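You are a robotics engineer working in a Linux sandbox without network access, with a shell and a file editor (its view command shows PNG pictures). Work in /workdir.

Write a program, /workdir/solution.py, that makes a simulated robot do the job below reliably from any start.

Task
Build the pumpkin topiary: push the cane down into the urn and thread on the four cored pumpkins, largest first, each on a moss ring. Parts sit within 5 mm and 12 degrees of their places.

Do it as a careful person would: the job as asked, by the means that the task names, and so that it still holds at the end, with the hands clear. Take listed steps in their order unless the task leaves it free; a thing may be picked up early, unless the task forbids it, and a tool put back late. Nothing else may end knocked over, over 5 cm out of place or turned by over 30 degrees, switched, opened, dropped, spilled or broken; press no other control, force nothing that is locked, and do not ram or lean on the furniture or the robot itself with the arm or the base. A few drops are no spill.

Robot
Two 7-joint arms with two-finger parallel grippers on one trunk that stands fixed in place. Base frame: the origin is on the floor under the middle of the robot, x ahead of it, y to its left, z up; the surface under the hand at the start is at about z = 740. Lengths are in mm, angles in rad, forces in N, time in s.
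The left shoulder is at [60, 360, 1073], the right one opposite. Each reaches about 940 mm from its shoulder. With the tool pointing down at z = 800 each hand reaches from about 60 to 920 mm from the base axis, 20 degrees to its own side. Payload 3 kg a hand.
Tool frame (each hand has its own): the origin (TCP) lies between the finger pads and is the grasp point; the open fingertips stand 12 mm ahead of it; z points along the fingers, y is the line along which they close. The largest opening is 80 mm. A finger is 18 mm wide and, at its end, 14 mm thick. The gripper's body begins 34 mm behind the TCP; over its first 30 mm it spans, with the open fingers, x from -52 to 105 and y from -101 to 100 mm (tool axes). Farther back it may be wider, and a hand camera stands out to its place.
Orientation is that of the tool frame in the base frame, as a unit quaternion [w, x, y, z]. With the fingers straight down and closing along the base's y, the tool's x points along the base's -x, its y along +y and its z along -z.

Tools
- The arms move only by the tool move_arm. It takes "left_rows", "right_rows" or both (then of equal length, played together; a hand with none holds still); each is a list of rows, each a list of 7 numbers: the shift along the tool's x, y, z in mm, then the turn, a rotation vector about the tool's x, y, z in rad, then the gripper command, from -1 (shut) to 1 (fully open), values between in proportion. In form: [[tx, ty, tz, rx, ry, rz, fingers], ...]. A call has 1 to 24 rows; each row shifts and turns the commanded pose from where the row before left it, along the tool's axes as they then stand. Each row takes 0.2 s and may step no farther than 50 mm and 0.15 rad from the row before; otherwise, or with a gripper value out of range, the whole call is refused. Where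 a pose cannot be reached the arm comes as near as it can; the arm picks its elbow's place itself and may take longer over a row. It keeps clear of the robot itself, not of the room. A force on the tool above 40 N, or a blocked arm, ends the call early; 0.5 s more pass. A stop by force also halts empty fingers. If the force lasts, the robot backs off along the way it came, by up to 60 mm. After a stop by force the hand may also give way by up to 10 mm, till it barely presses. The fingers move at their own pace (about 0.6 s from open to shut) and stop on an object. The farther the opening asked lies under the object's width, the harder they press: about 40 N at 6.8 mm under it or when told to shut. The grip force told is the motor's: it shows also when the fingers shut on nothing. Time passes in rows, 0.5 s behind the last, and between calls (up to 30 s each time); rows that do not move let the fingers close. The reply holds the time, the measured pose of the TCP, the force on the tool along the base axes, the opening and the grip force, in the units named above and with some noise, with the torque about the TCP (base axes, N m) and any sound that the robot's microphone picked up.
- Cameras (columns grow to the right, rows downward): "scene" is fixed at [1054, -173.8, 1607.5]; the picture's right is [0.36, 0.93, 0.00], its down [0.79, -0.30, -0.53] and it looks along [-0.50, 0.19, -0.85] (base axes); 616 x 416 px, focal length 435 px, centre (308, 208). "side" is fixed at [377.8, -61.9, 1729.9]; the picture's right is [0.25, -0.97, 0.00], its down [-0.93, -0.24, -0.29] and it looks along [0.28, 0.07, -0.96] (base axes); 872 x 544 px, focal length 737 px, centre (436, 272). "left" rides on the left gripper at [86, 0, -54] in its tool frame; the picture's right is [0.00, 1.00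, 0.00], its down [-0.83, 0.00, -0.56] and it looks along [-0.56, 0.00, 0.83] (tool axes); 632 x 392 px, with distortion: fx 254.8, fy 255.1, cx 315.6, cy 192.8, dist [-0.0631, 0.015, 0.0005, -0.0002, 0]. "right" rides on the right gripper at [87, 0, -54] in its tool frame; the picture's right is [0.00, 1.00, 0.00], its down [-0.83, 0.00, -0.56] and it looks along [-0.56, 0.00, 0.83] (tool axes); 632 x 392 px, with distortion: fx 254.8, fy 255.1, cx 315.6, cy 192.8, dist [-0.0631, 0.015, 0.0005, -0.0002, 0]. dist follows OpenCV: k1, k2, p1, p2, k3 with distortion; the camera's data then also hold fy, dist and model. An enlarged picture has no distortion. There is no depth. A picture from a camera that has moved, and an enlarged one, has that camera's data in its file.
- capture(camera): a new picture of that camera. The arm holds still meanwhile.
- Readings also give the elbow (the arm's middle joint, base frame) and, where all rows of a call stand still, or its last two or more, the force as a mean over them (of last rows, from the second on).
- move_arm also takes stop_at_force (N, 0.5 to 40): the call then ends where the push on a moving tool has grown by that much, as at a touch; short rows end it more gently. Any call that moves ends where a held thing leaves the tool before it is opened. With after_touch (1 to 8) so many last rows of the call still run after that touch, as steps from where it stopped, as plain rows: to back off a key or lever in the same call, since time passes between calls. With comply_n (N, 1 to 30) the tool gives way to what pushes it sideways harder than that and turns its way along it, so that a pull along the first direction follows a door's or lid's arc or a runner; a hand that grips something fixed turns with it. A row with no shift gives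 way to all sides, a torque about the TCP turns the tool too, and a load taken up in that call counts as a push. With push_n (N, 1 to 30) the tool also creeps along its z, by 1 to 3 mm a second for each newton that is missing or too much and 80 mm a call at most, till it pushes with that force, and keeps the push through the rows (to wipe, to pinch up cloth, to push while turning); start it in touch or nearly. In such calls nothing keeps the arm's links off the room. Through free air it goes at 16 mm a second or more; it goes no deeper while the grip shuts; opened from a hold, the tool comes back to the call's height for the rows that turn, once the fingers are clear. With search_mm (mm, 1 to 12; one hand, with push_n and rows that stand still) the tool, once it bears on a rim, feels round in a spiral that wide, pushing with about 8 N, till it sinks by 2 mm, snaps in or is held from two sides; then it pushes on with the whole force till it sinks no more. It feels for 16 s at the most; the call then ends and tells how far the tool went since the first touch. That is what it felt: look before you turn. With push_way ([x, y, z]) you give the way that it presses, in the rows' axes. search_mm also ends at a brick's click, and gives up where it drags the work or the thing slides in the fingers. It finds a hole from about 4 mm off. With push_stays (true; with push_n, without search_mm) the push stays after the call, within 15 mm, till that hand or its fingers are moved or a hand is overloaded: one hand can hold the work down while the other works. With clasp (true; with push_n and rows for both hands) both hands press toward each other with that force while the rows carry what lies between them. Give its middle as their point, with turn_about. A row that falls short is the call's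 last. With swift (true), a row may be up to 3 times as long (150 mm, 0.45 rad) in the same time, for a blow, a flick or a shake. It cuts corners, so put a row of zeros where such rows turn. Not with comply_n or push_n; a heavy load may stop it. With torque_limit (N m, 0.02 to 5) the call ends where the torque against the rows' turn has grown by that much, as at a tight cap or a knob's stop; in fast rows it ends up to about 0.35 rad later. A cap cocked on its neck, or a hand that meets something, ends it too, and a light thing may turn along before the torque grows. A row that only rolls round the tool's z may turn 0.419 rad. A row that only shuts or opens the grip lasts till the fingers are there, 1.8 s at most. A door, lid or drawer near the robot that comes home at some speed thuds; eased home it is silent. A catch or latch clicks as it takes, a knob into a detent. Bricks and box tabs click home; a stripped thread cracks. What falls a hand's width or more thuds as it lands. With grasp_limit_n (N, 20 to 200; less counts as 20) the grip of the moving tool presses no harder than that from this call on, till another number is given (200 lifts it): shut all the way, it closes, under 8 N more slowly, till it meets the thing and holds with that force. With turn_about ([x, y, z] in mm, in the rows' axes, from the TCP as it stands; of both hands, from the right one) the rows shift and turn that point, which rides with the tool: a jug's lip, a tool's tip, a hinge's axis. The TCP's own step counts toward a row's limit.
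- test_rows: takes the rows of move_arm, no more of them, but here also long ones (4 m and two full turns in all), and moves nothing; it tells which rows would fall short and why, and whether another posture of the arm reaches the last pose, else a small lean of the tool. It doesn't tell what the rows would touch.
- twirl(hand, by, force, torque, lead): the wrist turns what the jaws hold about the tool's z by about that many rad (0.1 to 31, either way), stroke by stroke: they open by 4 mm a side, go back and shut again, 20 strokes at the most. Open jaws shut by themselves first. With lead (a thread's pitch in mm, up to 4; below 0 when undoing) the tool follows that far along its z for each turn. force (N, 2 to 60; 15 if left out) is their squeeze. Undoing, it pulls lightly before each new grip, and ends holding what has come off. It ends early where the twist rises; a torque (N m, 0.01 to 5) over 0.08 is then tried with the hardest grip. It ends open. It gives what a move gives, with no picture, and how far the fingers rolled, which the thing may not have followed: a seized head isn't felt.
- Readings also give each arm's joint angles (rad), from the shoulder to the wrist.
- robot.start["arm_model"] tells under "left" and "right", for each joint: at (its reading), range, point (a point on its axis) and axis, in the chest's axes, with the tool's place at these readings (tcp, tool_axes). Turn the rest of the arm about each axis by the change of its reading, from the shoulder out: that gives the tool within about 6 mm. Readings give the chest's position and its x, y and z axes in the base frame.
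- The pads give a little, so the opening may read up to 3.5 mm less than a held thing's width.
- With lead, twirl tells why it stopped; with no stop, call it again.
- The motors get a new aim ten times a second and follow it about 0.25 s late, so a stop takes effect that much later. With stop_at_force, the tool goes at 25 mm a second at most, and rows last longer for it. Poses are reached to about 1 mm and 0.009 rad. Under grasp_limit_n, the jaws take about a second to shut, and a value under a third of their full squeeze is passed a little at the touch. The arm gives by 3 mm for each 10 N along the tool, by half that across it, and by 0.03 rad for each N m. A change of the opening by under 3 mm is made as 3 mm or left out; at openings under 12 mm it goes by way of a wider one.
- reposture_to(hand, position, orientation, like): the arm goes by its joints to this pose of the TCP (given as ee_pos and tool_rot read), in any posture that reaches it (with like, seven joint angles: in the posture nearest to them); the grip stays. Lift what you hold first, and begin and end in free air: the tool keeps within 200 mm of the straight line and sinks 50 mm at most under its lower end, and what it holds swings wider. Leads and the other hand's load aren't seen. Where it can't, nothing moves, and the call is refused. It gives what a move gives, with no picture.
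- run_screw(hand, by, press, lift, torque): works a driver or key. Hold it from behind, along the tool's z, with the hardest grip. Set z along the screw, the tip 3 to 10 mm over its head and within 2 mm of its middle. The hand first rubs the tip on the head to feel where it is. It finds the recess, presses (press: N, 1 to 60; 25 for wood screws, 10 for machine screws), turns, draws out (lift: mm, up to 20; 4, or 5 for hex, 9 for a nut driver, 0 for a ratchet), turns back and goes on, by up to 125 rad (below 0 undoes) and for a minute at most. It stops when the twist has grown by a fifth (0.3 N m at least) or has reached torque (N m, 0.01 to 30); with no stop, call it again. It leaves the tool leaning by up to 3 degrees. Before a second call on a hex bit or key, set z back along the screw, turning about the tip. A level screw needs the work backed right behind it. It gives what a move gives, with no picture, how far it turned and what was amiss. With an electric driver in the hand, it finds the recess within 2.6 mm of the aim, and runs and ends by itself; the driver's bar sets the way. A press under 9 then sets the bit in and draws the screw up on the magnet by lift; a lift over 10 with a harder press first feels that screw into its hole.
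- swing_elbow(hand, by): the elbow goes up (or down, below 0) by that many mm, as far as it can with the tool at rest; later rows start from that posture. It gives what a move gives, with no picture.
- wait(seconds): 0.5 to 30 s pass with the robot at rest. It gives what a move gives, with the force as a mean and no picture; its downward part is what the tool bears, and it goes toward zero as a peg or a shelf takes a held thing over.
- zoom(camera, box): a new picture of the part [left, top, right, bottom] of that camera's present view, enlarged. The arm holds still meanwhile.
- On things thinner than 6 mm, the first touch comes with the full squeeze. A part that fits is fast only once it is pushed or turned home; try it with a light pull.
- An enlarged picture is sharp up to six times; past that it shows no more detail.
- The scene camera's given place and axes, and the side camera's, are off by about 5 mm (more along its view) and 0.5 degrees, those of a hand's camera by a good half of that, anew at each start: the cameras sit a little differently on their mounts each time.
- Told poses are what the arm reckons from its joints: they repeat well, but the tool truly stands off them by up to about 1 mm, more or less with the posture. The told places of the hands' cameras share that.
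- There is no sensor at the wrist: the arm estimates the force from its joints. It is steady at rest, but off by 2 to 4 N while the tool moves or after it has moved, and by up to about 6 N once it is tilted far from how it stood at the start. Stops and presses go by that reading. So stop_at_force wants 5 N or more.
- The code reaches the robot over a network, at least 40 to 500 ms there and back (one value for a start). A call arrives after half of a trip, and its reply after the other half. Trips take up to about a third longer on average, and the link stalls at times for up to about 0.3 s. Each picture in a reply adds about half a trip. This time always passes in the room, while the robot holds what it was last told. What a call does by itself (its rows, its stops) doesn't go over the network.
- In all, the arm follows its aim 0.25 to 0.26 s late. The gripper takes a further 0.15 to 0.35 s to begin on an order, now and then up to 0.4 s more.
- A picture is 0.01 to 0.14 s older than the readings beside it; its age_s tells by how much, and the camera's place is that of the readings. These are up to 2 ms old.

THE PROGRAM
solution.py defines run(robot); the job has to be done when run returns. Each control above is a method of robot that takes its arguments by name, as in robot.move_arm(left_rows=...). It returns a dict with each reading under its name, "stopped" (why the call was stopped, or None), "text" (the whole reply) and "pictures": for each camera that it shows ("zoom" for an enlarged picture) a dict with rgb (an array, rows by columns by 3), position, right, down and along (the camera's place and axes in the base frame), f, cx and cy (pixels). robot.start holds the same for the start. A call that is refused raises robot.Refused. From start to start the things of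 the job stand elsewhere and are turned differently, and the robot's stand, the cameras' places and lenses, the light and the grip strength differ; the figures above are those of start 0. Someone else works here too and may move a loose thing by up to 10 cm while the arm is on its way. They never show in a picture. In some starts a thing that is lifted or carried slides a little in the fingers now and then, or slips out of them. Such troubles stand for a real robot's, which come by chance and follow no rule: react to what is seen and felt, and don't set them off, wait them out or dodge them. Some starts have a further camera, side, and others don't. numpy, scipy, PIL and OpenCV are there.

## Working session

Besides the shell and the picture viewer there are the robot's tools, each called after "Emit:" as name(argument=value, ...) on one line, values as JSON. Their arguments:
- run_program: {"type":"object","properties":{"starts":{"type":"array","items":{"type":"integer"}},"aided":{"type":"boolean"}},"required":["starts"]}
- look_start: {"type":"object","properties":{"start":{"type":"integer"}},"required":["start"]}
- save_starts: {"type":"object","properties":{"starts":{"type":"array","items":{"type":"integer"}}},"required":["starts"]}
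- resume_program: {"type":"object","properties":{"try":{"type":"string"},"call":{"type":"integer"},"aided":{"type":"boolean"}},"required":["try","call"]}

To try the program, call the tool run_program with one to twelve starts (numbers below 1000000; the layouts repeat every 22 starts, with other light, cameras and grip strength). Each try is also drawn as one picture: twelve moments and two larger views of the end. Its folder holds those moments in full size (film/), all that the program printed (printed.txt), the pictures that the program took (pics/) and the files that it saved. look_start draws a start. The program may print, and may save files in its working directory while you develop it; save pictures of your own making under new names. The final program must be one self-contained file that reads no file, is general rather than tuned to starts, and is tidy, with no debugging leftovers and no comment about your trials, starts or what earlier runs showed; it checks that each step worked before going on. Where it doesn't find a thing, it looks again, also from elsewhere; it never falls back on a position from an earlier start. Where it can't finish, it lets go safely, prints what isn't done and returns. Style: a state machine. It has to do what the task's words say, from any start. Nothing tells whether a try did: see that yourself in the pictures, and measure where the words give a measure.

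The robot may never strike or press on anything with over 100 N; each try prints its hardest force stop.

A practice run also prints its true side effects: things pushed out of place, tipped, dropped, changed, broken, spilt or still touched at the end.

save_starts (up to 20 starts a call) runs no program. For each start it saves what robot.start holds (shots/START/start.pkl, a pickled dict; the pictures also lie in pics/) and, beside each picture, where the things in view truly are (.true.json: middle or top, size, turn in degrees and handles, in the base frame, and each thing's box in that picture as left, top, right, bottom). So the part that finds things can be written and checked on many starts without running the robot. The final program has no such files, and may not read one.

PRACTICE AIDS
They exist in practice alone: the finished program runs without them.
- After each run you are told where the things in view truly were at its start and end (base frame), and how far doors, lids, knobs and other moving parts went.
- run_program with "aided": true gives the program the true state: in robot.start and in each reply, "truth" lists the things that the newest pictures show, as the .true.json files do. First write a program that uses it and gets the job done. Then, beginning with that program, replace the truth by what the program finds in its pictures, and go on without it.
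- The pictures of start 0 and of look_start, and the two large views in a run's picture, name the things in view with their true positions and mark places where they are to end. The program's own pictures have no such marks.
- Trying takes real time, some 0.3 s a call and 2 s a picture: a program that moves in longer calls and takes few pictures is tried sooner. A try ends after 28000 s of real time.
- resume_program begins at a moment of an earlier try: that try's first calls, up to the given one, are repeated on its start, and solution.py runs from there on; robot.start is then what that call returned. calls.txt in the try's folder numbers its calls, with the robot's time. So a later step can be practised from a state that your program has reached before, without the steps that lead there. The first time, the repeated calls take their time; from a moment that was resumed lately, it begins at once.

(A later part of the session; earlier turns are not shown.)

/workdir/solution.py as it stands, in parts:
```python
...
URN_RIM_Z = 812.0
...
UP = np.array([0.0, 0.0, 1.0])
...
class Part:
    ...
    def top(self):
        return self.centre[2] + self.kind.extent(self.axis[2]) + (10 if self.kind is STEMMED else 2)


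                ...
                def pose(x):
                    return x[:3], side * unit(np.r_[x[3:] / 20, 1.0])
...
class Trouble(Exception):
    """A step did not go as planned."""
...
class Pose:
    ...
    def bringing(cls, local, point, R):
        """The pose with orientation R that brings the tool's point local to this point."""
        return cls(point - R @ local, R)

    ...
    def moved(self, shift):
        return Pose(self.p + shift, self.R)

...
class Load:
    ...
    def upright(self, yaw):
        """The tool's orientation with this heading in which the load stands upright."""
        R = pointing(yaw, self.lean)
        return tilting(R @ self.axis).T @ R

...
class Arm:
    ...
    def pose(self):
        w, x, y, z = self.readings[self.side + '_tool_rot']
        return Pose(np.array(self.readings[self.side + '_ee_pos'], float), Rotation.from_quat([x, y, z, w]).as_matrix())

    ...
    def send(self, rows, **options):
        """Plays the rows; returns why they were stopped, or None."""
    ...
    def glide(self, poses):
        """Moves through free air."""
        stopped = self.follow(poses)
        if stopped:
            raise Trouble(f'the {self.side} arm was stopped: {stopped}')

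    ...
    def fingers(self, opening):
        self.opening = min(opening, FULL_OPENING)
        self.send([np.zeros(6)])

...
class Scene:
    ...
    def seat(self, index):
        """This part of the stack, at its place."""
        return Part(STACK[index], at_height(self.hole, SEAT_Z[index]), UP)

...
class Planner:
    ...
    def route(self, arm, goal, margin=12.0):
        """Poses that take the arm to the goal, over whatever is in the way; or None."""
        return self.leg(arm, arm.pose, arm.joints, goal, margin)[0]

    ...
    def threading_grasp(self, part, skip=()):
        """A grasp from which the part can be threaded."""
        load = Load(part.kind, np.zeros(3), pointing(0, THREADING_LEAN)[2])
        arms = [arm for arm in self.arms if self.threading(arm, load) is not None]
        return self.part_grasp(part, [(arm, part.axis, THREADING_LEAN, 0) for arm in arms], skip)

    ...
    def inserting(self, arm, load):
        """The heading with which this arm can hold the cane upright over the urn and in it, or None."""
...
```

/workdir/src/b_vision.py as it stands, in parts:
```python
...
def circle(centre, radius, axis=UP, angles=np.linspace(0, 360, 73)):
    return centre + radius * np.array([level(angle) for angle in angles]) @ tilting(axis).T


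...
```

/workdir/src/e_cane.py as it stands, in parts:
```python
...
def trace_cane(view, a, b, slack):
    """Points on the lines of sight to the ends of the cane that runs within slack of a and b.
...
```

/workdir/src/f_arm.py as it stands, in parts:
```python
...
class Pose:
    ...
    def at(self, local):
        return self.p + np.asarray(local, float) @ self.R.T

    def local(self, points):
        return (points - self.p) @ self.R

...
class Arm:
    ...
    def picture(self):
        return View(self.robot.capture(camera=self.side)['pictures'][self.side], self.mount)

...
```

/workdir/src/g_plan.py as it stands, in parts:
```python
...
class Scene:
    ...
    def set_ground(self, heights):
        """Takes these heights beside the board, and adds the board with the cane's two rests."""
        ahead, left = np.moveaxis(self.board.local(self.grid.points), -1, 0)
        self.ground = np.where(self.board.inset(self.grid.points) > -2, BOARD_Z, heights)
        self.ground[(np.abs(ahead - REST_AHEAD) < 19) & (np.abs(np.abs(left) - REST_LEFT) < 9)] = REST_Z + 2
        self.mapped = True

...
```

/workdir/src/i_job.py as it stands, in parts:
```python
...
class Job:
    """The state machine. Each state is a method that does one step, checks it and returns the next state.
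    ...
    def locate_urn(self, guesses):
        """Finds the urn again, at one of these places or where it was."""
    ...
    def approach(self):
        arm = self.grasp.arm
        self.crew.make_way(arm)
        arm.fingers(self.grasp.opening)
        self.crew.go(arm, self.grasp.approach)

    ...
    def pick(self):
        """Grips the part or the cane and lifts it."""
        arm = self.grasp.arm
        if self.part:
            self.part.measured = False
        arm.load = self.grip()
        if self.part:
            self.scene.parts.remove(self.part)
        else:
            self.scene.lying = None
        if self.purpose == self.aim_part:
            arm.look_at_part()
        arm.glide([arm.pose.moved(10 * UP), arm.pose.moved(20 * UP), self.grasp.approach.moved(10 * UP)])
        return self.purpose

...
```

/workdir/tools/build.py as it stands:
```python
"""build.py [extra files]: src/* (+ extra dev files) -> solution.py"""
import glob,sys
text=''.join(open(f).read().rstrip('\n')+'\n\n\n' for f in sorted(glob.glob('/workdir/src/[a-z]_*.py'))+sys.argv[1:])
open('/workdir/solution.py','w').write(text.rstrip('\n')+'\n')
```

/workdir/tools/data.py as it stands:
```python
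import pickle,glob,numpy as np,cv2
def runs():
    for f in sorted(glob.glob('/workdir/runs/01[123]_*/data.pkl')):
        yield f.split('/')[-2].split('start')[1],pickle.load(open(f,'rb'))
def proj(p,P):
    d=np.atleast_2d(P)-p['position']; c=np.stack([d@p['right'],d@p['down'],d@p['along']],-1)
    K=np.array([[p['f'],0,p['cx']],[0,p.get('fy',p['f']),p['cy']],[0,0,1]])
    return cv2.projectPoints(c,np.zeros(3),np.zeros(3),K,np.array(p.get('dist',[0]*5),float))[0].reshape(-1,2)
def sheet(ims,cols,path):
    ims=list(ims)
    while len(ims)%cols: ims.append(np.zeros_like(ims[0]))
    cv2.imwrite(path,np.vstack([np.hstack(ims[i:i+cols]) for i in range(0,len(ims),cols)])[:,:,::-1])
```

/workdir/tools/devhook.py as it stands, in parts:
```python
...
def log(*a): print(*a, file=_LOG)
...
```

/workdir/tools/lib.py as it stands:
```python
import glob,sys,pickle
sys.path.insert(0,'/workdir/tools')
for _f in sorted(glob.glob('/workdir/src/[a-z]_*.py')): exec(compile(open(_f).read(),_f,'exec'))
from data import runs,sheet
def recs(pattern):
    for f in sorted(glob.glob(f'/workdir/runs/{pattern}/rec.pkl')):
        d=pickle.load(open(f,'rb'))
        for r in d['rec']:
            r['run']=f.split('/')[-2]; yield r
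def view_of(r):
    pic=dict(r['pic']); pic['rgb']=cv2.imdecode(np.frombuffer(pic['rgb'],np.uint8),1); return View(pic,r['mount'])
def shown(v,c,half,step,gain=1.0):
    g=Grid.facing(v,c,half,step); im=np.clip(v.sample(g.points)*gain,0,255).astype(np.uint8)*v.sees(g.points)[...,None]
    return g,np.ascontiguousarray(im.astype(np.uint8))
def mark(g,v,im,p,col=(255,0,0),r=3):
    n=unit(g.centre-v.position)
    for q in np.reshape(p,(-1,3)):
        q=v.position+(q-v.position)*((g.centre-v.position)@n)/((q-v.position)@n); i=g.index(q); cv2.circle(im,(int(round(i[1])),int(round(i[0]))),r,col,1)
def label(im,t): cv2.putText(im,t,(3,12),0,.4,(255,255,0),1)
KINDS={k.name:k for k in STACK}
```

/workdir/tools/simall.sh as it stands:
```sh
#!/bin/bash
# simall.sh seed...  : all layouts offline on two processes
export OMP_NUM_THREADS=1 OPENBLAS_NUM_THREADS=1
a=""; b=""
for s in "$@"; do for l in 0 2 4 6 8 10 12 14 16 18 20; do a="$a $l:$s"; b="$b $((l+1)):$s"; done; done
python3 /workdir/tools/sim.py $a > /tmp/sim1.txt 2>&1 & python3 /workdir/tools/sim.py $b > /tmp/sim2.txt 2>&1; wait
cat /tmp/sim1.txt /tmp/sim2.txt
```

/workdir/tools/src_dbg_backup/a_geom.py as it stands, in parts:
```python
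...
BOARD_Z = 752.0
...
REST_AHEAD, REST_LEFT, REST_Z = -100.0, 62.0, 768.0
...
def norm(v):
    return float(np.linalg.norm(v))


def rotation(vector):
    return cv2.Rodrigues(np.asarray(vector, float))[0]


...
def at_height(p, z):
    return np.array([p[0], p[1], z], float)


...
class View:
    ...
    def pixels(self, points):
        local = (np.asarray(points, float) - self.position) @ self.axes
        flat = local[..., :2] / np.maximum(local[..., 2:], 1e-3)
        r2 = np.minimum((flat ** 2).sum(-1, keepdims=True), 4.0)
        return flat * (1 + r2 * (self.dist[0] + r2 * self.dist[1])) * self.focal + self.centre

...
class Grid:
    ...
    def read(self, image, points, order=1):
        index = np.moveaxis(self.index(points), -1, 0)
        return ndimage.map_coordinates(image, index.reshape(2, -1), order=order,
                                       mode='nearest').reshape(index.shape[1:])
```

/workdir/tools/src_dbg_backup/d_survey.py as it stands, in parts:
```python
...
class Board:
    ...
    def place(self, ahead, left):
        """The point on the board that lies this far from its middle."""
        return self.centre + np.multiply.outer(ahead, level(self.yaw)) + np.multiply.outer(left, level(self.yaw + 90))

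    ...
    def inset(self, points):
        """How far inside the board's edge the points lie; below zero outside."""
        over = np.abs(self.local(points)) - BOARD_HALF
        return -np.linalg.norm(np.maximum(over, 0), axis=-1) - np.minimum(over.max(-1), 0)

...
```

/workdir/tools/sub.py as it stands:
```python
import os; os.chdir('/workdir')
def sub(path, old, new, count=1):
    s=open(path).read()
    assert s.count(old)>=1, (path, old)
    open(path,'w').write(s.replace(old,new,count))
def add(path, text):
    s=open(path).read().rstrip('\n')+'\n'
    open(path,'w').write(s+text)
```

```bash
cd /workdir && cat > /tmp/v.py <<'EOF'
exec(open('/workdir/tools/lib.py').read())
ims=[]
for r in recs('025_start223'):
    if r['n'] in range(431,468) and r['state'] in('approach_part','examine'):
        v=view_of(r); g,im=shown(v,np.array([655,46,766.]),62,0.3)
        B=Board(*r['board'])
        for a in(-19,19):
            for l in(-9,9): mark(g,v,im,at_height(B.place(REST_AHEAD+a,-REST_LEFT+l),770))
        label(im,str(r['n'])); ims.append(im)
print(len(ims))
cv2.imwrite('view/t.png',np.hstack(ims[:3])[...,::-1])
d=pickle.load(open('runs/025_start223/rec.pkl','rb'))
for m in d['moves']:
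    if 434<=m[0]<=442:
        w,x,y,z=m[4]; P=Pose(np.array(m[3]),Rotation.from_quat([x,y,z,w]).as_matrix())
        print(m[0],m[3],np.round([P.at([x,y,12]) for x in(-9,9) for y in(-41.5,41.5)]).tolist())
EOF
python3 /tmp/v.py
```

```text
3
434 [669.8, 147.1, 1025.7] [[710.0, 130.0, 1034.0], [645.0, 161.0, 992.0], [699.0, 118.0, 1042.0], [634.0, 149.0, 1000.0]]
435 [654.2, 95.9, 823.9] [[694.0, 107.0, 809.0], [615.0, 81.0, 809.0], [698.0, 95.0, 822.0], [619.0, 69.0, 822.0]]
437 [661.0, 72.5, 799.3] [[701.0, 83.0, 784.0], [622.0, 58.0, 784.0], [705.0, 71.0, 797.0], [626.0, 46.0, 797.0]]
438 [659.8, 73.2, 798.5] [[700.0, 84.0, 783.0], [621.0, 58.0, 784.0], [704.0, 72.0, 796.0], [625.0, 46.0, 797.0]]
439 [661.3, 72.8, 799.0] [[702.0, 83.0, 784.0], [622.0, 58.0, 784.0], [705.0, 71.0, 797.0], [626.0, 46.0, 797.0]]
440 [666.8, 53.6, 778.8] [[707.0, 64.0, 764.0], [628.0, 39.0, 764.0], [711.0, 52.0, 777.0], [632.0, 27.0, 777.0]]
441 [666.8, 53.6, 778.8] [[707.0, 64.0, 764.0], [628.0, 39.0, 764.0], [711.0, 52.0, 777.0], [632.0, 27.0, 777.0]]
442 [653.1, 94.7, 823.2] [[693.0, 105.0, 808.0], [614.0, 80.0, 808.0], [697.0, 93.0, 821.0], [618.0, 68.0, 821.0]]
```

View /workdir/view/t.png

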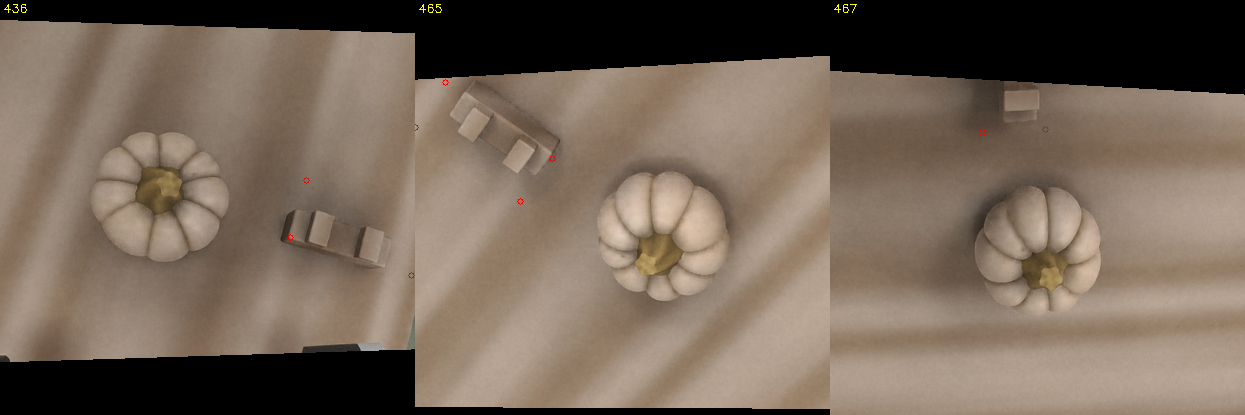

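```bash
cd /workdir && cat > /tmp/e1.py <<'EOF'
exec(open('/workdir/tools/sub.py').read())
sub('src/g_plan.py', "self.board.inset(self.grid.points) > -2, BOARD_Z", "self.board.inset(self.grid.points) > -4, BOARD_Z")
sub('src/g_plan.py', "< 19) & (np.abs(np.abs(left) - REST_LEFT) < 9)]", "< 23) & (np.abs(np.abs(left) - REST_LEFT) < 12)]")
EOF
python3 /tmp/e1.py; cat > tools/carry.py <<'EOF'
exec(open('/workdir/tools/lib.py').read())
import re
np.set_printoptions(precision=0,suppress=True,linewidth=200)
for f in sorted(sum((glob.glob(f'/workdir/runs/{r}_*') for r in sys.argv[1:]),[])):
    d=pickle.load(open(f+'/rec.pkl','rb')); B=Board(*[r['board'] for r in d['rec'] if r['board']][-1])
    L=[l.split() for l in open(f+'/log.txt') if l[0].isdigit()]; spans=[]
    for a,b,c in zip(L,L[1:],L[2:]):
        if a[1]=='pick' and a[2]!='TROUBLE': spans.append((int(a[0]),int(c[0]),b[1]))
    last={}; worst=[]
    pts={s:[] for s in spans}
    for n,side,q,p,rot,rows,t in d['moves']:
        w,x,y,z=rot; P=Pose(np.array(p,float),Rotation.from_quat([x,y,z,w]).as_matrix())
        sp=[s for s in spans if s[0]+4<n<=s[1]]
        if sp and rows and side in last:
            Q=last[side]
            for r in rows:
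                Q=Pose(Q.at(r[:3]),Q.R@rotation(r[3:6])); pts[sp[0]].append(Q.p)
        last[side]=P
    out=[]
    for s,p in pts.items():
        if p:
            p=np.array(p); i=B.inset(p); k=i.argmin()
            if i[k]<-15: out.append((s[2][:5],int(i[k]),B.local(p[k]).round().tolist(),int(p[k][2])))
    print(f[-12:],len(spans),out)
EOF
python3 tools/carry.py 024 025
```

```text
/024_start11 11 [('aim_c', -207, [-262.0, -424.0], 1110), ('aim_p', -15, [-45.0, -275.0], 832), ('aim_p', -24, [1.0, 284.0], 828), ('set_d', -43, [-178.0, -52.0], 833)]
/024_start15 10 [('aim_c', -220, [-286.0, -421.0], 1110), ('set_d', -17, [152.0, -191.0], 769)]
/024_start19 9 [('aim_c', -168, [-259.0, 374.0], 1110), ('aim_p', -19, [-60.0, -280.0], 828)]
s/024_start2 11 [('aim_c', -187, [-265.0, 396.0], 1110), ('set_d', -51, [-187.0, 192.0], 839), ('set_d', -54, [-113.0, 314.0], 830)]
/024_start20 12 [('aim_c', -184, [-254.0, 401.0], 1110), ('set_d', -54, [-67.0, 314.0], 834)]
/024_start21 12 [('aim_c', -176, [-248.0, 396.0], 1110)]
s/024_start5 10 [('aim_c', -172, [-264.0, -374.0], 1110), ('set_d', -41, [-176.0, 180.0], 834)]
s/024_start6 11 [('aim_c', -172, [-262.0, -376.0], 1110), ('set_d', -39, [-174.0, -167.0], 839)]
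s/024_start7 13 [('aim_c', -178, [-269.0, 378.0], 1110), ('set_d', -35, [-165.0, 279.0], 837), ('set_d', -44, [-179.0, 64.0], 832)]
s/024_start9 12 [('aim_c', -208, [-264.0, -424.0], 1110), ('set_d', -36, [-172.0, 159.0], 839), ('aim_p', -21, [-24.0, 282.0], 828)]
025_start220 11 [('aim_c', -148, [-249.0, 355.0], 1110), ('set_d', -42, [-178.0, 176.0], 840), ('aim_p', -15, [-113.0, -276.0], 828)]
025_start221 12 [('aim_c', -218, [-312.0, 388.0], 1110), ('set_d', -57, [-71.0, 317.0], 833)]
025_start223 11 [('aim_c', -215, [-260.0, -436.0], 1110), ('set_d', -43, [-178.0, 202.0], 837)]
025_start224 11 [('aim_c', -178, [-242.0, 404.0], 1110), ('set_d', -30, [-166.0, -173.0], 839)]
025_start228 13 [('aim_c', -207, [-262.0, -424.0], 1110), ('set_d', -32, [-167.0, 255.0], 840), ('set_d', -42, [-177.0, 35.0], 832), ('set_d', -38, [-174.0, -36.0], 835)]
025_start230 10 [('aim_c', -198, [-236.0, -431.0], 1110), ('set_d', -15, [151.0, 171.0], 775)]
025_start232 13 [('aim_c', -159, [-265.0, 352.0], 1110), ('aim_p', -29, [0.0, 290.0], 828)]
025_start233 11 [('aim_c', -186, [-264.0, 395.0], 1110), ('set_d', -45, [-123.0, 305.0], 834)]
025_start234 10 [('aim_c', -221, [-249.0, -450.0], 1110), ('set_d', -15, [151.0, -199.0], 768)]
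025_start236 11 [('aim_c', -112, [-248.0, 257.0], 1110), ('aim_p', -18, [-4.0, -278.0], 828)]
025_start237 11 [('aim_c', -206, [-119.0, -466.0], 1110), ('aim_p', -15, [-92.0, -275.0], 830)]
025_start238 18 [('turn_', -187, [-264.0, 396.0], 1110), ('aim_c', -187, [-264.0, 396.0], 1110), ('set_d', -44, [50.0, 305.0], 834), ('aim_p', -19, [-82.0, -280.0], 760), ('set_d', -30, [-166.0, -166.0], 840)]
```

```bash
cd /workdir && cat > /tmp/e1.py <<'EOF'
exec(open('/workdir/tools/sub.py').read())
sub('src/i_job.py', '''        """Grips the part or the cane and lifts it."""''', '''        """Grips the part or the cane and lifts it: the way the hand came, unless that leads off the board."""''')
sub('src/i_job.py', '''        arm.glide([arm.pose.moved(10 * UP), arm.pose.moved(20 * UP), self.grasp.approach.moved(10 * UP)])
''', '''        lifted = max(self.grasp.approach.moved(10 * UP), arm.pose.moved(70 * UP),
                     key=lambda pose: min(self.scene.board.inset(pose.p), 20))
        arm.glide([arm.pose.moved(10 * UP), arm.pose.moved(20 * UP), lifted])
''')
EOF
python3 /tmp/e1.py; cat > tools/scen2.py <<'EOF'
# ---- scenario: the cane is let fall on its way; press_cane, locate_urn and straighten are forced once ----
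_done = set()
_aim = Job.aim_cane
def aim_cane(self):
    if 'drop' not in _done:
        _done.add('drop'); arm = self.grasp.arm; sc = self.scene
        rng = np.random.default_rng(int(abs(sc.hole[0] * 1000)))
        yaw = self.planner.inserting(arm, arm.load)
        path = self.planner.route(arm, Pose.bringing(arm.load.foot, at_height(sc.hole, URN_RIM_Z + 30), arm.load.upright(yaw))) or []
        k = int(len(path) * rng.uniform(0, 0.6))
        if k: arm.glide(path[:k])
        log('DROP at', k, len(path), arm.pose.p, arm.pose.R @ arm.load.axis)
        arm.fingers(30); arm.send([np.zeros(6)] * 10); arm.load = None
        raise Trouble('scenario: dropped the cane')
    return _aim(self)
Job.aim_cane = aim_cane
_check = Job.check_cane
def check_cane(self):
    nxt = _check(self)
    if 'press' not in _done and nxt == self.advance:
        _done.add('press'); before = self.scene.hole
        self.locate_urn([before + [12, -9, 0]]); log('locate_urn', before, self.scene.hole)
        return self.press_cane
    return nxt
Job.check_cane = check_cane
_insp = Job.inspect
def inspect(self):
    nxt = _insp(self)
    if 'straight' not in _done and nxt == self.finish:
        _done.add('straight'); top = self.scene.seat(-1)
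        self.grasp = self.planner.threading_grasp(Part(top.kind, top.centre + [0, 0, 0], UP), ['stack'])
        log('straighten grasp', self.grasp is not None)
        return self.straighten if self.grasp else nxt
    return nxt
Job.inspect = inspect
EOF
bash tools/simall.sh 2 | grep -v " ok " | cut -c1-300; python3 tools/build.py tools/devhook.py tools/scen2.py
```

```text
(no output)
```

Emit:
run_program(starts=[245,250,253,257,261,263], aided=true)

```text
start 245: the program ran to its end; ended at 923 s after 481 calls; force stops 0; side effects: none; picture: runs/026_start245/film.png
truly, at the start (base frame, mm): iron urn middle [782.0, 183.0, 782.0], turned 173.0 degrees; moss ring middle [821.0, 311.0, 759.0], turned -177.0 degrees; large cored pumpkin middle [580.0, -130.0, 771.0], turned 107.0 degrees; moss ring middle [783.0, 45.0, 759.0], turned 41.0 degrees; medium cored pumpkin middle [564.0, 305.0, 763.0], turned -126.0 degrees; moss ring middle [856.0, -136.0, 756.0], turned -106.0 degrees; small cored pumpkin middle [731.0, 347.0, 767.0], turned -138.0 degrees; moss ring middle [814.0, -59.0, 759.0], turned 54.0 degrees; stemmed cored pumpkin middle [669.0, 47.0, 771.0], turned 175.0 degrees; garden cane middle [612.0, 102.0, 768.0], turned -162.0 degrees; folded blue t-shirt middle [763.0, -313.0, 771.0], turned -89.0 degrees; folded blue t-shirt middle [761.0, -310.0, 750.0], turned -91.0 degrees; topiary board middle [712.0, 102.0, 754.0], turned -90.0 degrees
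truly, at the end (base frame, mm): iron urn middle [782.0, 183.0, 782.0], turned 173.0 degrees; moss ring middle [821.0, 311.0, 759.0], turned -177.0 degrees; large cored pumpkin middle [580.0, -130.0, 771.0], turned 107.0 degrees; moss ring middle [783.0, 45.0, 759.0], turned 41.0 degrees; medium cored pumpkin middle [564.0, 305.0, 763.0], turned -126.0 degrees; moss ring middle [856.0, -136.0, 756.0], turned -106.0 degrees; small cored pumpkin middle [731.0, 347.0, 767.0], turned -138.0 degrees; moss ring middle [814.0, -59.0, 759.0], turned 54.0 degrees; stemmed cored pumpkin middle [669.0, 47.0, 771.0], turned 175.0 degrees; garden cane middle [720.0, 183.0, 756.0], turned -132.0 degrees
aim_cane: scenario: dropped the cane
plan_cane: the cane is no longer where it was
plan_cane: the cane is not in sight
plan_cane: the cane is no longer where it was
plan_cane: the cane is no longer where it was
plan_cane: the cane is no longer where it was
plan_cane: the cane is not in sight
plan_cane: the cane is no longer where it was
plan_cane: the cane is no longer where it was
plan_cane: the cane is no longer where it was
plan_cane: the cane is not in sight
Not done: push the cane down into the urn, thread on the moss ring, thread on the large pumpkin, thread on the moss ring, thread on the medium pumpkin, thread on the moss ring, thread on the small pumpkin, thread on the moss ring, thread on the stemmed pumpkin.

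start 250: the program ran to its end; ended at 590 s after 338 calls; force stops 0; side effects: none; picture: runs/026_start250/film.png
truly, at the start (base frame, mm): iron urn middle [782.0, 68.0, 782.0], turned -86.0 degrees; moss ring middle [670.0, 182.0, 759.0], turned 178.0 degrees; large cored pumpkin middle [743.0, -125.0, 771.0], turned 12.0 degrees; moss ring middle [744.0, -28.0, 759.0], turned 40.0 degrees; medium cored pumpkin middle [561.0, 344.0, 761.0], turned 18.0 degrees; moss ring middle [573.0, 123.0, 756.0], turned 94.0 degrees; small cored pumpkin middle [795.0, 268.0, 767.0], turned 0.0 degrees; moss ring middle [568.0, 53.0, 755.0], turned 12.0 degrees; stemmed cored pumpkin middle [777.0, 188.0, 771.0], turned 110.0 degrees; garden cane middle [615.0, 90.0, 768.0], turned 174.0 degrees; folded blue t-shirt middle [763.0, -313.0, 771.0], turned -89.0 degrees; topiary board middle [715.0, 90.0, 754.0], turned -90.0 degrees; folded blue t-shirt middle [761.0, -310.0, 750.0], turned -91.0 degrees
truly, at the end (base frame, mm): iron urn middle [782.0, 68.0, 782.0], turned -86.0 degrees; moss ring middle [670.0, 182.0, 759.0], turned 178.0 degrees; large cored pumpkin middle [743.0, -125.0, 771.0], turned 12.0 degrees; moss ring middle [744.0, -28.0, 759.0], turned 40.0 degrees; medium cored pumpkin middle [561.0, 344.0, 761.0], turned 18.0 degrees; moss ring middle [638.0, 257.0, 759.0], turned 48.0 degrees; small cored pumpkin middle [795.0, 268.0, 767.0], turned 0.0 degrees; moss ring middle [573.0, 11.0, 756.0], turned 21.0 degrees; stemmed cored pumpkin middle [777.0, 188.0, 771.0], turned 110.0 degrees; garden cane middle [782.0, 68.0, 879.0], turned -91.0 degrees
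aim_cane: scenario: dropped the cane
approach_part: the left arm finds no free way
plan_cane: the cane is not in sight
press_cane: the left arm finds no free way
check_cane: the cane's tip is not in sight
check_cane: the cane's tip is not in sight
check_cane: the cane's tip is not in sight
Not done: push the cane down into the urn, thread on the moss ring, thread on the large pumpkin, thread on the moss ring, thread on the medium pumpkin, thread on the moss ring, thread on the small pumpkin, thread on the moss ring, thread on the stemmed pumpkin.

start 253: the program ran to its end; ended at 1254 s after 628 calls; force stops 0; side effects: none; picture: runs/026_start253/film.png
truly, at the start (base frame, mm): iron urn middle [729.0, 96.0, 782.0], turned -49.0 degrees; moss ring middle [672.0, 223.0, 759.0], turned -165.0 degrees; large cored pumpkin middle [690.0, -140.0, 771.0], turned 139.0 degrees; moss ring middle [590.0, 273.0, 759.0], turned -105.0 degrees; medium cored pumpkin middle [822.0, 242.0, 769.0], turned -85.0 degrees; moss ring middle [572.0, 38.0, 756.0], turned 90.0 degrees; small cored pumpkin middle [749.0, 336.0, 767.0], turned -18.0 degrees; moss ring middle [861.0, -117.0, 755.0], turned 124.0 degrees; stemmed cored pumpkin middle [725.0, -28.0, 771.0], turned -133.0 degrees; garden cane middle [615.0, 90.0, 768.0], turned -176.0 degrees; folded blue t-shirt middle [763.0, -313.0, 771.0], turned -89.0 degrees; folded blue t-shirt middle [761.0, -310.0, 750.0], turned -91.0 degrees; topiary board middle [715.0, 90.0, 754.0], turned -90.0 degrees
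truly, at the end (base frame, mm): iron urn middle [729.0, 96.0, 782.0], turned -49.0 degrees; moss ring middle [729.0, 97.0, 815.0], turned 143.0 degrees; large cored pumpkin middle [730.0, 96.0, 842.0], turned 158.0 degrees; moss ring middle [730.0, 97.0, 869.0], turned -17.0 degrees; medium cored pumpkin middle [730.0, 97.0, 894.0], turned -147.0 degrees; moss ring middle [729.0, 95.0, 965.0], turned 68.0 degrees; small cored pumpkin middle [730.0, 96.0, 942.0], turned -48.0 degrees; moss ring middle [729.0, 96.0, 919.0], turned -91.0 degrees; stemmed cored pumpkin middle [728.0, 96.0, 991.0], turned -107.0 degrees; garden cane middle [729.0, 96.0, 879.0], turned 150.0 degrees
aim_cane: scenario: dropped the cane
aim_part: the left hand lost what it held
The topiary is built.

start 257: the program ran to its end; ended at 1118 s after 554 calls; force stops 0; side effects: none; picture: runs/026_start257/film.png
truly, at the start (base frame, mm): iron urn middle [748.0, 107.0, 782.0], turned -86.0 degrees; moss ring middle [585.0, 274.0, 759.0], turned 3.0 degrees; large cored pumpkin middle [871.0, -77.0, 765.0], turned 101.0 degrees; moss ring middle [644.0, 217.0, 759.0], turned -167.0 degrees; medium cored pumpkin middle [774.0, 3.0, 769.0], turned -119.0 degrees; moss ring middle [751.0, 205.0, 759.0], turned -25.0 degrees; small cored pumpkin middle [774.0, 323.0, 767.0], turned -61.0 degrees; moss ring middle [764.0, -126.0, 759.0], turned 30.0 degrees; stemmed cored pumpkin middle [642.0, -114.0, 771.0], turned -161.0 degrees; garden cane middle [608.0, 98.0, 768.0], turned -178.0 degrees; folded blue t-shirt middle [763.0, -313.0, 771.0], turned -89.0 degrees; folded blue t-shirt middle [761.0, -310.0, 750.0], turned -91.0 degrees; topiary board middle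 [708.0, 104.0, 754.0], turned -86.0 degrees
truly, at the end (base frame, mm): iron urn middle [748.0, 107.0, 782.0], turned -86.0 degrees; moss ring middle [748.0, 107.0, 919.0], turned 92.0 degrees; large cored pumpkin middle [747.0, 107.0, 842.0], turned -145.0 degrees; moss ring middle [748.0, 108.0, 869.0], turned -175.0 degrees; medium cored pumpkin middle [747.0, 108.0, 894.0], turned -89.0 degrees; moss ring middle [748.0, 108.0, 815.0], turned -68.0 degrees; small cored pumpkin middle [748.0, 108.0, 942.0], turned 172.0 degrees; moss ring middle [748.0, 106.0, 965.0], turned 121.0 degrees; stemmed cored pumpkin middle [747.0, 107.0, 991.0], turned -159.0 degrees; garden cane middle [747.0, 107.0, 879.0], turned 133.0 degrees
aim_cane: scenario: dropped the cane
aim_cane: the left hand lost what it held
plan_cane: the cane is not in sight
The topiary is built.

start 261: the program ran to its end; ended at 942 s after 475 calls; force stops 0; side effects: none; picture: runs/026_start261/film.png
truly, at the start (base frame, mm): iron urn middle [735.0, -50.0, 782.0], turned -92.0 degrees; moss ring middle [798.0, 199.0, 759.0], turned -14.0 degrees; large cored pumpkin middle [747.0, -250.0, 771.0], turned -92.0 degrees; moss ring middle [571.0, 127.0, 759.0], turned 122.0 degrees; medium cored pumpkin middle [661.0, -168.0, 769.0], turned 164.0 degrees; moss ring middle [579.0, -198.0, 759.0], turned 90.0 degrees; small cored pumpkin middle [726.0, 184.0, 767.0], turned 133.0 degrees; moss ring middle [615.0, -275.0, 759.0], turned -109.0 degrees; stemmed cored pumpkin middle [644.0, -80.0, 771.0], turned -24.0 degrees; garden cane middle [596.0, -44.0, 768.0], turned 174.0 degrees; topiary board middle [695.0, -48.0, 754.0], turned -92.0 degrees; folded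 blue t-shirt middle [763.0, -463.0, 771.0], turned -89.0 degrees; folded blue t-shirt middle [761.0, -460.0, 750.0], turned -91.0 degrees
truly, at the end (base frame, mm): iron urn middle [735.0, -50.0, 782.0], turned -92.0 degrees; moss ring middle [736.0, -48.0, 965.0], turned -143.0 degrees; large cored pumpkin middle [736.0, -51.0, 842.0], turned -26.0 degrees; moss ring middle [735.0, -51.0, 869.0], turned -43.0 degrees; medium cored pumpkin middle [736.0, -50.0, 894.0], turned -155.0 degrees; moss ring middle [734.0, -51.0, 815.0], turned -109.0 degrees; small cored pumpkin middle [736.0, -50.0, 942.0], turned -8.0 degrees; moss ring middle [735.0, -51.0, 919.0], turned -104.0 degrees; stemmed cored pumpkin middle [735.0, -50.0, 991.0], turned 118.0 degrees; garden cane middle [736.0, -50.0, 879.0], turned 158.0 degrees
aim_cane: scenario: dropped the cane
aim_part: the right hand lost what it held
The topiary is built.

start 263: the program ran to its end; ended at 534 s after 266 calls; force stops 0; side effects: none; picture: runs/026_start263/film.png
truly, at the start (base frame, mm): iron urn middle [791.0, -65.0, 782.0], turned -88.0 degrees; moss ring middle [733.0, 192.0, 759.0], turned 104.0 degrees; large cored pumpkin middle [759.0, -225.0, 771.0], turned 166.0 degrees; moss ring middle [573.0, 182.0, 759.0], turned -169.0 degrees; medium cored pumpkin middle [817.0, 64.0, 769.0], turned 84.0 degrees; moss ring middle [691.0, 33.0, 759.0], turned -124.0 degrees; small cored pumpkin middle [831.0, 195.0, 767.0], turned 66.0 degrees; moss ring middle [639.0, -259.0, 759.0], turned -25.0 degrees; stemmed cored pumpkin middle [659.0, -111.0, 771.0], turned -83.0 degrees; garden cane middle [613.0, -55.0, 768.0], turned 179.0 degrees; topiary board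 middle [713.0, -52.0, 754.0], turned -88.0 degrees; folded blue t-shirt middle [763.0, -463.0, 771.0], turned -89.0 degrees; folded blue t-shirt middle [761.0, -460.0, 750.0], turned -91.0 degrees
truly, at the end (base frame, mm): iron urn middle [791.0, -65.0, 782.0], turned -88.0 degrees; moss ring middle [733.0, 192.0, 759.0], turned 104.0 degrees; large cored pumpkin middle [759.0, -225.0, 771.0], turned 166.0 degrees; moss ring middle [573.0, 182.0, 759.0], turned -169.0 degrees; medium cored pumpkin middle [817.0, 64.0, 769.0], turned 84.0 degrees; moss ring middle [691.0, 33.0, 759.0], turned -124.0 degrees; small cored pumpkin middle [831.0, 195.0, 767.0], turned 66.0 degrees; moss ring middle [639.0, -259.0, 759.0], turned -25.0 degrees; stemmed cored pumpkin middle [659.0, -111.0, 771.0], turned -83.0 degrees; garden cane middle [791.0, -65.0, 879.0], turned 97.0 degrees
aim_cane: scenario: dropped the cane
press_cane: the right arm finds no free way
check_cane: the cane's tip is not in sight
check_cane: the cane's tip is not in sight
check_cane: the cane's tip is not in sight
check_cane: the cane's tip is not in sight
check_cane: the cane's tip is not in sight
check_cane: the cane's tip is not in sight
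check_cane: the cane's tip is not in sight
check_cane: the cane's tip is not in sight
check_cane: the cane's tip is not in sight
Not done: push the cane down into the urn, thread on the moss ring, thread on the large pumpkin, thread on the moss ring, thread on the medium pumpkin, thread on the moss ring, thread on the small pumpkin, thread on the moss ring, thread on the stemmed pumpkin.
```

```bash
cd /workdir; for s in 245 263 257; do echo == $s; sed -n '/approach_cane/,$p' runs/026_start$s/log.txt | grep -v "choose\|examine" | sed "s/(\[('mo.*)\], /PARTS /" | cut -c1-210 | head -$((s==257?26:22)); done; grep -h "straighten\|inspect\|locate_urn\|press_cane" runs/026_start2{53,57,61}/log.txt | cut -c1-230
```

```text
== 245
136 approach_cane t=246 cpu=0.1 (None, 'left', 'lean', -90, 'held', ([-18.,   0.,   2.]), 'yaw', -90)
139 pick t=257 cpu=0.0 (6.7, ([-17.7,   0. ,   1.9]), ([57.3,  0.1,  0.2]), 'foot', ([611.9,  -9. , 849.9]))
DROP at 4 16 [654.3 136.3 880.8] [-0.8  0.6 -0.1]
   call 149 left None ['heard: thud'] [654.3, 136.3, 880.9] [0.3, -1.0, 1.5]
150 recover t=264 cpu=0.0 
150 take_stock t=277 cpu=7.8 (PARTS ([[798.3, 108.9, 761.4],       [635.8, 252.9, 762.3]])), ['0.96@1.3', '0.97@0.8'])
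178 plan_cane TROUBLE the cane is no longer where it was [] 
191 recover t=346 cpu=0.0 
191 take_stock t=371 cpu=6.6 (PARTS None), ['0.96@1.1', '0.63@0.6'])
220 plan_cane TROUBLE the cane is not in sight [] 
220 recover t=399 cpu=0.0 
220 take_stock t=415 cpu=9.1 (PARTS ([[800.1, 105.3, 762.7],       [638.4, 249.5, 762. ]])), ['0.96@0.9', '0.97@0.3'])
237 plan_cane TROUBLE the cane is no longer where it was [] 
249 recover t=457 cpu=0.0 
249 take_stock t=483 cpu=7.1 (PARTS ([[796.8, 108.3, 762. ],       [634.7, 251.8, 761.7]])), ['0.96@1.1', '0.97@1.1'])
269 plan_cane TROUBLE the cane is no longer where it was [] 
282 recover t=523 cpu=0.0 
282 take_stock t=549 cpu=8.3 (PARTS ([[797.2, 109.9, 761.7],       [635.4, 253.9, 762.3]])), ['0.96@1.3', '0.97@0.7'])
311 plan_cane TROUBLE the cane is no longer where it was [] 
322 recover t=611 cpu=0.0 
322 take_stock t=637 cpu=7.3 (PARTS None), ['0.97@1.2', '0.66@0.3'])
350 plan_cane TROUBLE the cane is not in sight [] 
== 263
115 approach_cane t=206 cpu=0.1 (None, 'right', 'lean', -90, 'held', ([-18.,   0.,   2.]), 'yaw', 92)
119 pick t=219 cpu=0.0 (6.5, ([-18.4,  -0. ,   1.3]), ([57.3, -0.2, -0.1]), 'foot', ([609.3,  58. , 848.1]))
DROP at 2 17 [634.  -71.4 864. ] [-0.3 -0.9 -0.1]
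131 recover t=225 cpu=0.0 
131 take_stock t=245 cpu=7.1 (PARTS ([[ 603.4, -163.2,  762. ],       [ 658.1,   53.3,  762.2]])), ['0.97@0.7', '0.97@0.9'])
149 plan_cane t=262 cpu=0.4 [[ 602.2 -158.3  775.1] [ 658.4   53.6  756.3]]
153 approach_cane t=269 cpu=0.1 (None, 'right', 'lean', -90, 'held', ([-18.,   0.,   2.]), 'yaw', 75)
156 pick t=281 cpu=0.0 (6.5, ([-18.1,   0. ,   2. ]), ([57.3,  0.1, -0. ]), 'foot', ([660.2,  61. , 837.1]))
164 aim_cane t=305 cpu=0.5 (6.5, ([-17.5,   0.7,   2.7]), ([57.3,  0.1, -0.3]), 'foot', ([791.1, -64.1, 820.1]))
174 insert_cane t=314 cpu=0.0 [-2.1, 6.2, 1.0]
178 check_cane t=340 cpu=0.8 ((([791.2, -65.7, 991.1]), [('iron u', [791.0, -65.0, 782.0], 0), ('stemme', [659.0, -111.0, 771.0], 0), ('garden', [791.0, -65.0, 879.0], 0)]), ['0.83@3.3', '0.88@3.0', 'loc[791.2 
locate_urn [790.9 -64.7 806.5] [788.3 -65.8 806.5]
192 press_cane TROUBLE the right arm finds no free way ['0.70@11.5', '0.91@16.2', 'loc[788.3 -65.8 811.8]'] 
193 recover t=352 cpu=0.0 
193 check_cane TROUBLE the cane's tip is not in sight ['0.53@11.1', '0.36@18.3', 'locNone'] 
201 recover t=372 cpu=0.0 
201 check_cane TROUBLE the cane's tip is not in sight ['0.53@10.5', '0.37@4.8', 'locNone'] 
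209 recover t=392 cpu=0.0 
209 check_cane TROUBLE the cane's tip is not in sight ['0.52@10.4', '0.36@5.7', 'locNone'] 
217 recover t=412 cpu=0.0 
217 check_cane TROUBLE the cane's tip is not in sight ['0.54@10.6', '0.34@3.2', 'locNone'] 
225 recover t=432 cpu=0.0 
== 257
126 approach_cane t=248 cpu=0.1 (None, 'left', 'lean', -90, 'held', ([-18.,   0.,   2.]), 'yaw', -86)
129 pick t=256 cpu=0.0 (6.8, ([-17.1,   0. ,   1.8]), ([57.3, -0.1,  0.4]), 'foot', ([600.8, -12.7, 847.7]))
DROP at 2 18 [609.2 115.  862.4] [-0.4  0.9 -0.1]
137 recover t=263 cpu=0.0 
137 take_stock t=280 cpu=8.1 (PARTS ([[661.9,  -1.3, 762.2],       [540.3, 176.8, 762.1]])), ['0.97@0.4', '0.98@0.7'])
173 plan_cane t=352 cpu=1.1 [[663.7  -1.3 755.7] [539.4 180.6 755.6]]
179 approach_cane t=360 cpu=0.1 (None, 'left', 'lean', -90, 'held', ([-90.,   0.,   7.]), 'yaw', -56)
182 pick t=373 cpu=0.0 (6.9, ([-90.1,  -0. ,   6.1]), ([57.3,  0.2,  0.1]), 'foot', ([664.3,  -2.1, 825.6]))
   call 192 left stopped in row 6 (left hand): the held thing left the tool; the commanded pose is now the  [] [557.0, 161.7, 904.3] [-1.1, -2.0, -0.2]
191 aim_cane TROUBLE the left hand lost what it held [] 
193 recover t=376 cpu=0.0 
193 take_stock t=392 cpu=7.6 (PARTS None), ['0.97@1.2', '0.98@1.3'])
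210 plan_cane TROUBLE the cane is not in sight [] 
210 recover t=392 cpu=0.0 
210 take_stock t=425 cpu=7.1 (PARTS ([[656.9,  59.1, 761.3],       [512.8, 219.1, 762.1]])), ['0.97@1.3', '0.98@1.6'])
228 plan_cane t=448 cpu=0.6 [[659.2  52.3 755.1] [511.2 215.3 755.3]]
233 approach_cane t=457 cpu=0.1 (None, 'left', 'lean', -90, 'held', ([-72.,   0.,   2.]), 'yaw', -48)
237 pick t=470 cpu=0.0 (6.8, ([-71.9,   0. ,   1.8]), ([57.3, -0.2, -0.2]), 'foot', ([660.4,  52.5, 835.8]))
246 aim_cane t=499 cpu=0.6 (6.8, ([-70.3,   0.6,   0.8]), ([57.3, -0.2, -0. ]), 'foot', ([747.3, 107.3, 820. ]))
256 insert_cane t=509 cpu=0.0 [1.8, -3.8, 1.3]
260 check_cane t=532 cpu=0.8 ((([747.7, 107.9, 990.5]), [('iron u', [748.0, 107.0, 782.0], 0), ('stemme', [642.0, -114.0, 771.0], 0), ('garden', [747.0, 107.0, 879.0], 180)]), ['0.78@3.0', '0.83@3.6', 'loc[747.
locate_urn [747.6 107.1 806.5] [747.6 107.1 806.5]
273 press_cane t=557 cpu=0.1 ('', ['0.68@11.5', '0.85@15.1', 'loc[749.2 107.6 808. ]'])
279 check_cane t=575 cpu=0.9 ((([748.3, 107.1, 990.6]), [('iron u', [748.0, 107.0, 782.0], 0), ('stemme', [642.0, -114.0, 771.0], 0), ('garden', [748.0, 107.0, 879.0], 180)]), ['0.78@3.5', '0.81@3.5', 'loc[748.
287 advance t=575 cpu=0.0 
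287 approach_part t=583 cpu=0.2 ((('mo', ([751.5, 205. , 759.5])), 'left', 'lean', -45, 'held', ([-5.,  0.,  8.]), 'yaw', 122), ['0.86@0.5'])
locate_urn [728.9  95.7 806.5] [728.9  95.7 806.5]
228 press_cane t=479 cpu=0.1 ('', ['0.69@11.8', '0.86@14.3', 'loc[731.3  96.  807.3]'])
608 inspect t=1213 cpu=0.1 (('', [('iron u', [729.0, 96.0, 782.0], 0), ('stemme', [729.0, 96.0, 991.0], 0), ('garden', [729.0, 96.0, 879.0], 180)]), ['0.73@1.1', '0.70@0.7', 'loc[728.1  95.9 987.4]'])
straighten grasp True
612 straighten t=1232 cpu=0.1 
621 inspect t=1249 cpu=0.2 (('', [('iron u', [729.0, 96.0, 782.0], 0), ('stemme', [728.0, 96.0, 991.0], 0), ('garden', [729.0, 96.0, 879.0], 180)]), ['0.74@1.1', '0.69@0.5', 'loc[728.4  95.5 987.1]'])
locate_urn [747.6 107.1 806.5] [747.6 107.1 806.5]
273 press_cane t=557 cpu=0.1 ('', ['0.68@11.5', '0.85@15.1', 'loc[749.2 107.6 808. ]'])
530 inspect t=1072 cpu=0.2 (('', [('iron u', [748.0, 107.0, 782.0], 0), ('stemme', [748.0, 107.0, 991.0], 0), ('garden', [747.0, 107.0, 879.0], 180)]), ['0.71@1.8', '0.70@1.5', 'loc[748.6 107.3 987.4]'])
straighten grasp True
534 straighten t=1096 cpu=0.1 
547 inspect t=1114 cpu=0.3 (('', [('iron u', [748.0, 107.0, 782.0], 0), ('stemme', [747.0, 107.0, 991.0], 0), ('garden', [747.0, 107.0, 879.0], 180)]), ['0.72@1.5', '0.69@0.7', 'loc[747.9 106.5 987. ]'])
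locate_urn [735.5 -50.2 806.5] [735.5 -50.2 806.5]
183 press_cane t=359 cpu=0.1 ('', ['0.73@12.0', '0.91@15.9', 'loc[733.8 -50.2 811.5]'])
454 inspect t=899 cpu=0.2 (('', [('iron u', [735.0, -50.0, 782.0], 0), ('stemme', [735.0, -50.0, 991.0], 0), ('garden', [736.0, -50.0, 879.0], 0)]), ['0.70@0.7', '0.57@1.8', 'loc[734.6 -49.5 987.5]'])
straighten grasp True
458 straighten t=927 cpu=0.1 
470 inspect t=938 cpu=0.2 (('', [('iron u', [735.0, -50.0, 782.0], 0), ('stemme', [735.0, -50.0, 991.0], 0), ('garden', [736.0, -50.0, 879.0], 0)]), ['0.72@1.1', '0.62@1.8', 'loc[734.7 -49.6 987.8]'])
```

```bash
cd /workdir && cat > /tmp/v.py <<'EOF'
exec(open('/workdir/tools/lib.py').read())
np.set_printoptions(precision=0,suppress=True,linewidth=200)
ims=[]
for r in recs('026_start245'):
    if r['state']=='plan_cane' and 170<r['n']<255:
        v=view_of(r); ends=r['lying']; t=trace_cane(v,*ends,12)
        im=v.picture['rgb'].copy()
        for p in v.pixels(ends): cv2.circle(im,tuple(p.astype(int).tolist()),6,(255,0,0),1)
        if t is not None:
            for p in v.pixels(t): cv2.circle(im,tuple(p.astype(int).tolist()),4,(0,255,255),-1)
        im=cv2.resize(im,(420,int(420*im.shape[0]/im.shape[1]))); im=cv2.copyMakeBorder(im[:300],0,max(0,300-im.shape[0]),0,0,0)
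        label(im,f"{r['n']} {r['side']} {v.position}"); ims.append(im)
        print(r['n'],r['side'],v.position,None if t is None else round(norm(t[0]-t[1])))
while len(ims)%3: ims.append(0*ims[0])
cv2.imwrite('view/t.png',np.vstack([np.hstack(ims[i:i+3]) for i in range(0,min(len(ims),9),3)])[...,::-1])
EOF
python3 /tmp/v.py
```

```text
181 left [596.  45. 990.] 216
183 left [ 708.  172. 1053.] 137
187 right [596.  47. 993.] 216
191 right [ 692.  181. 1033.] 144
240 left [598.  43. 991.] 215
242 left [ 712.  169. 1053.] 137
245 right [596.  42. 988.] 215
249 right [ 695.  178. 1033.] 142
```

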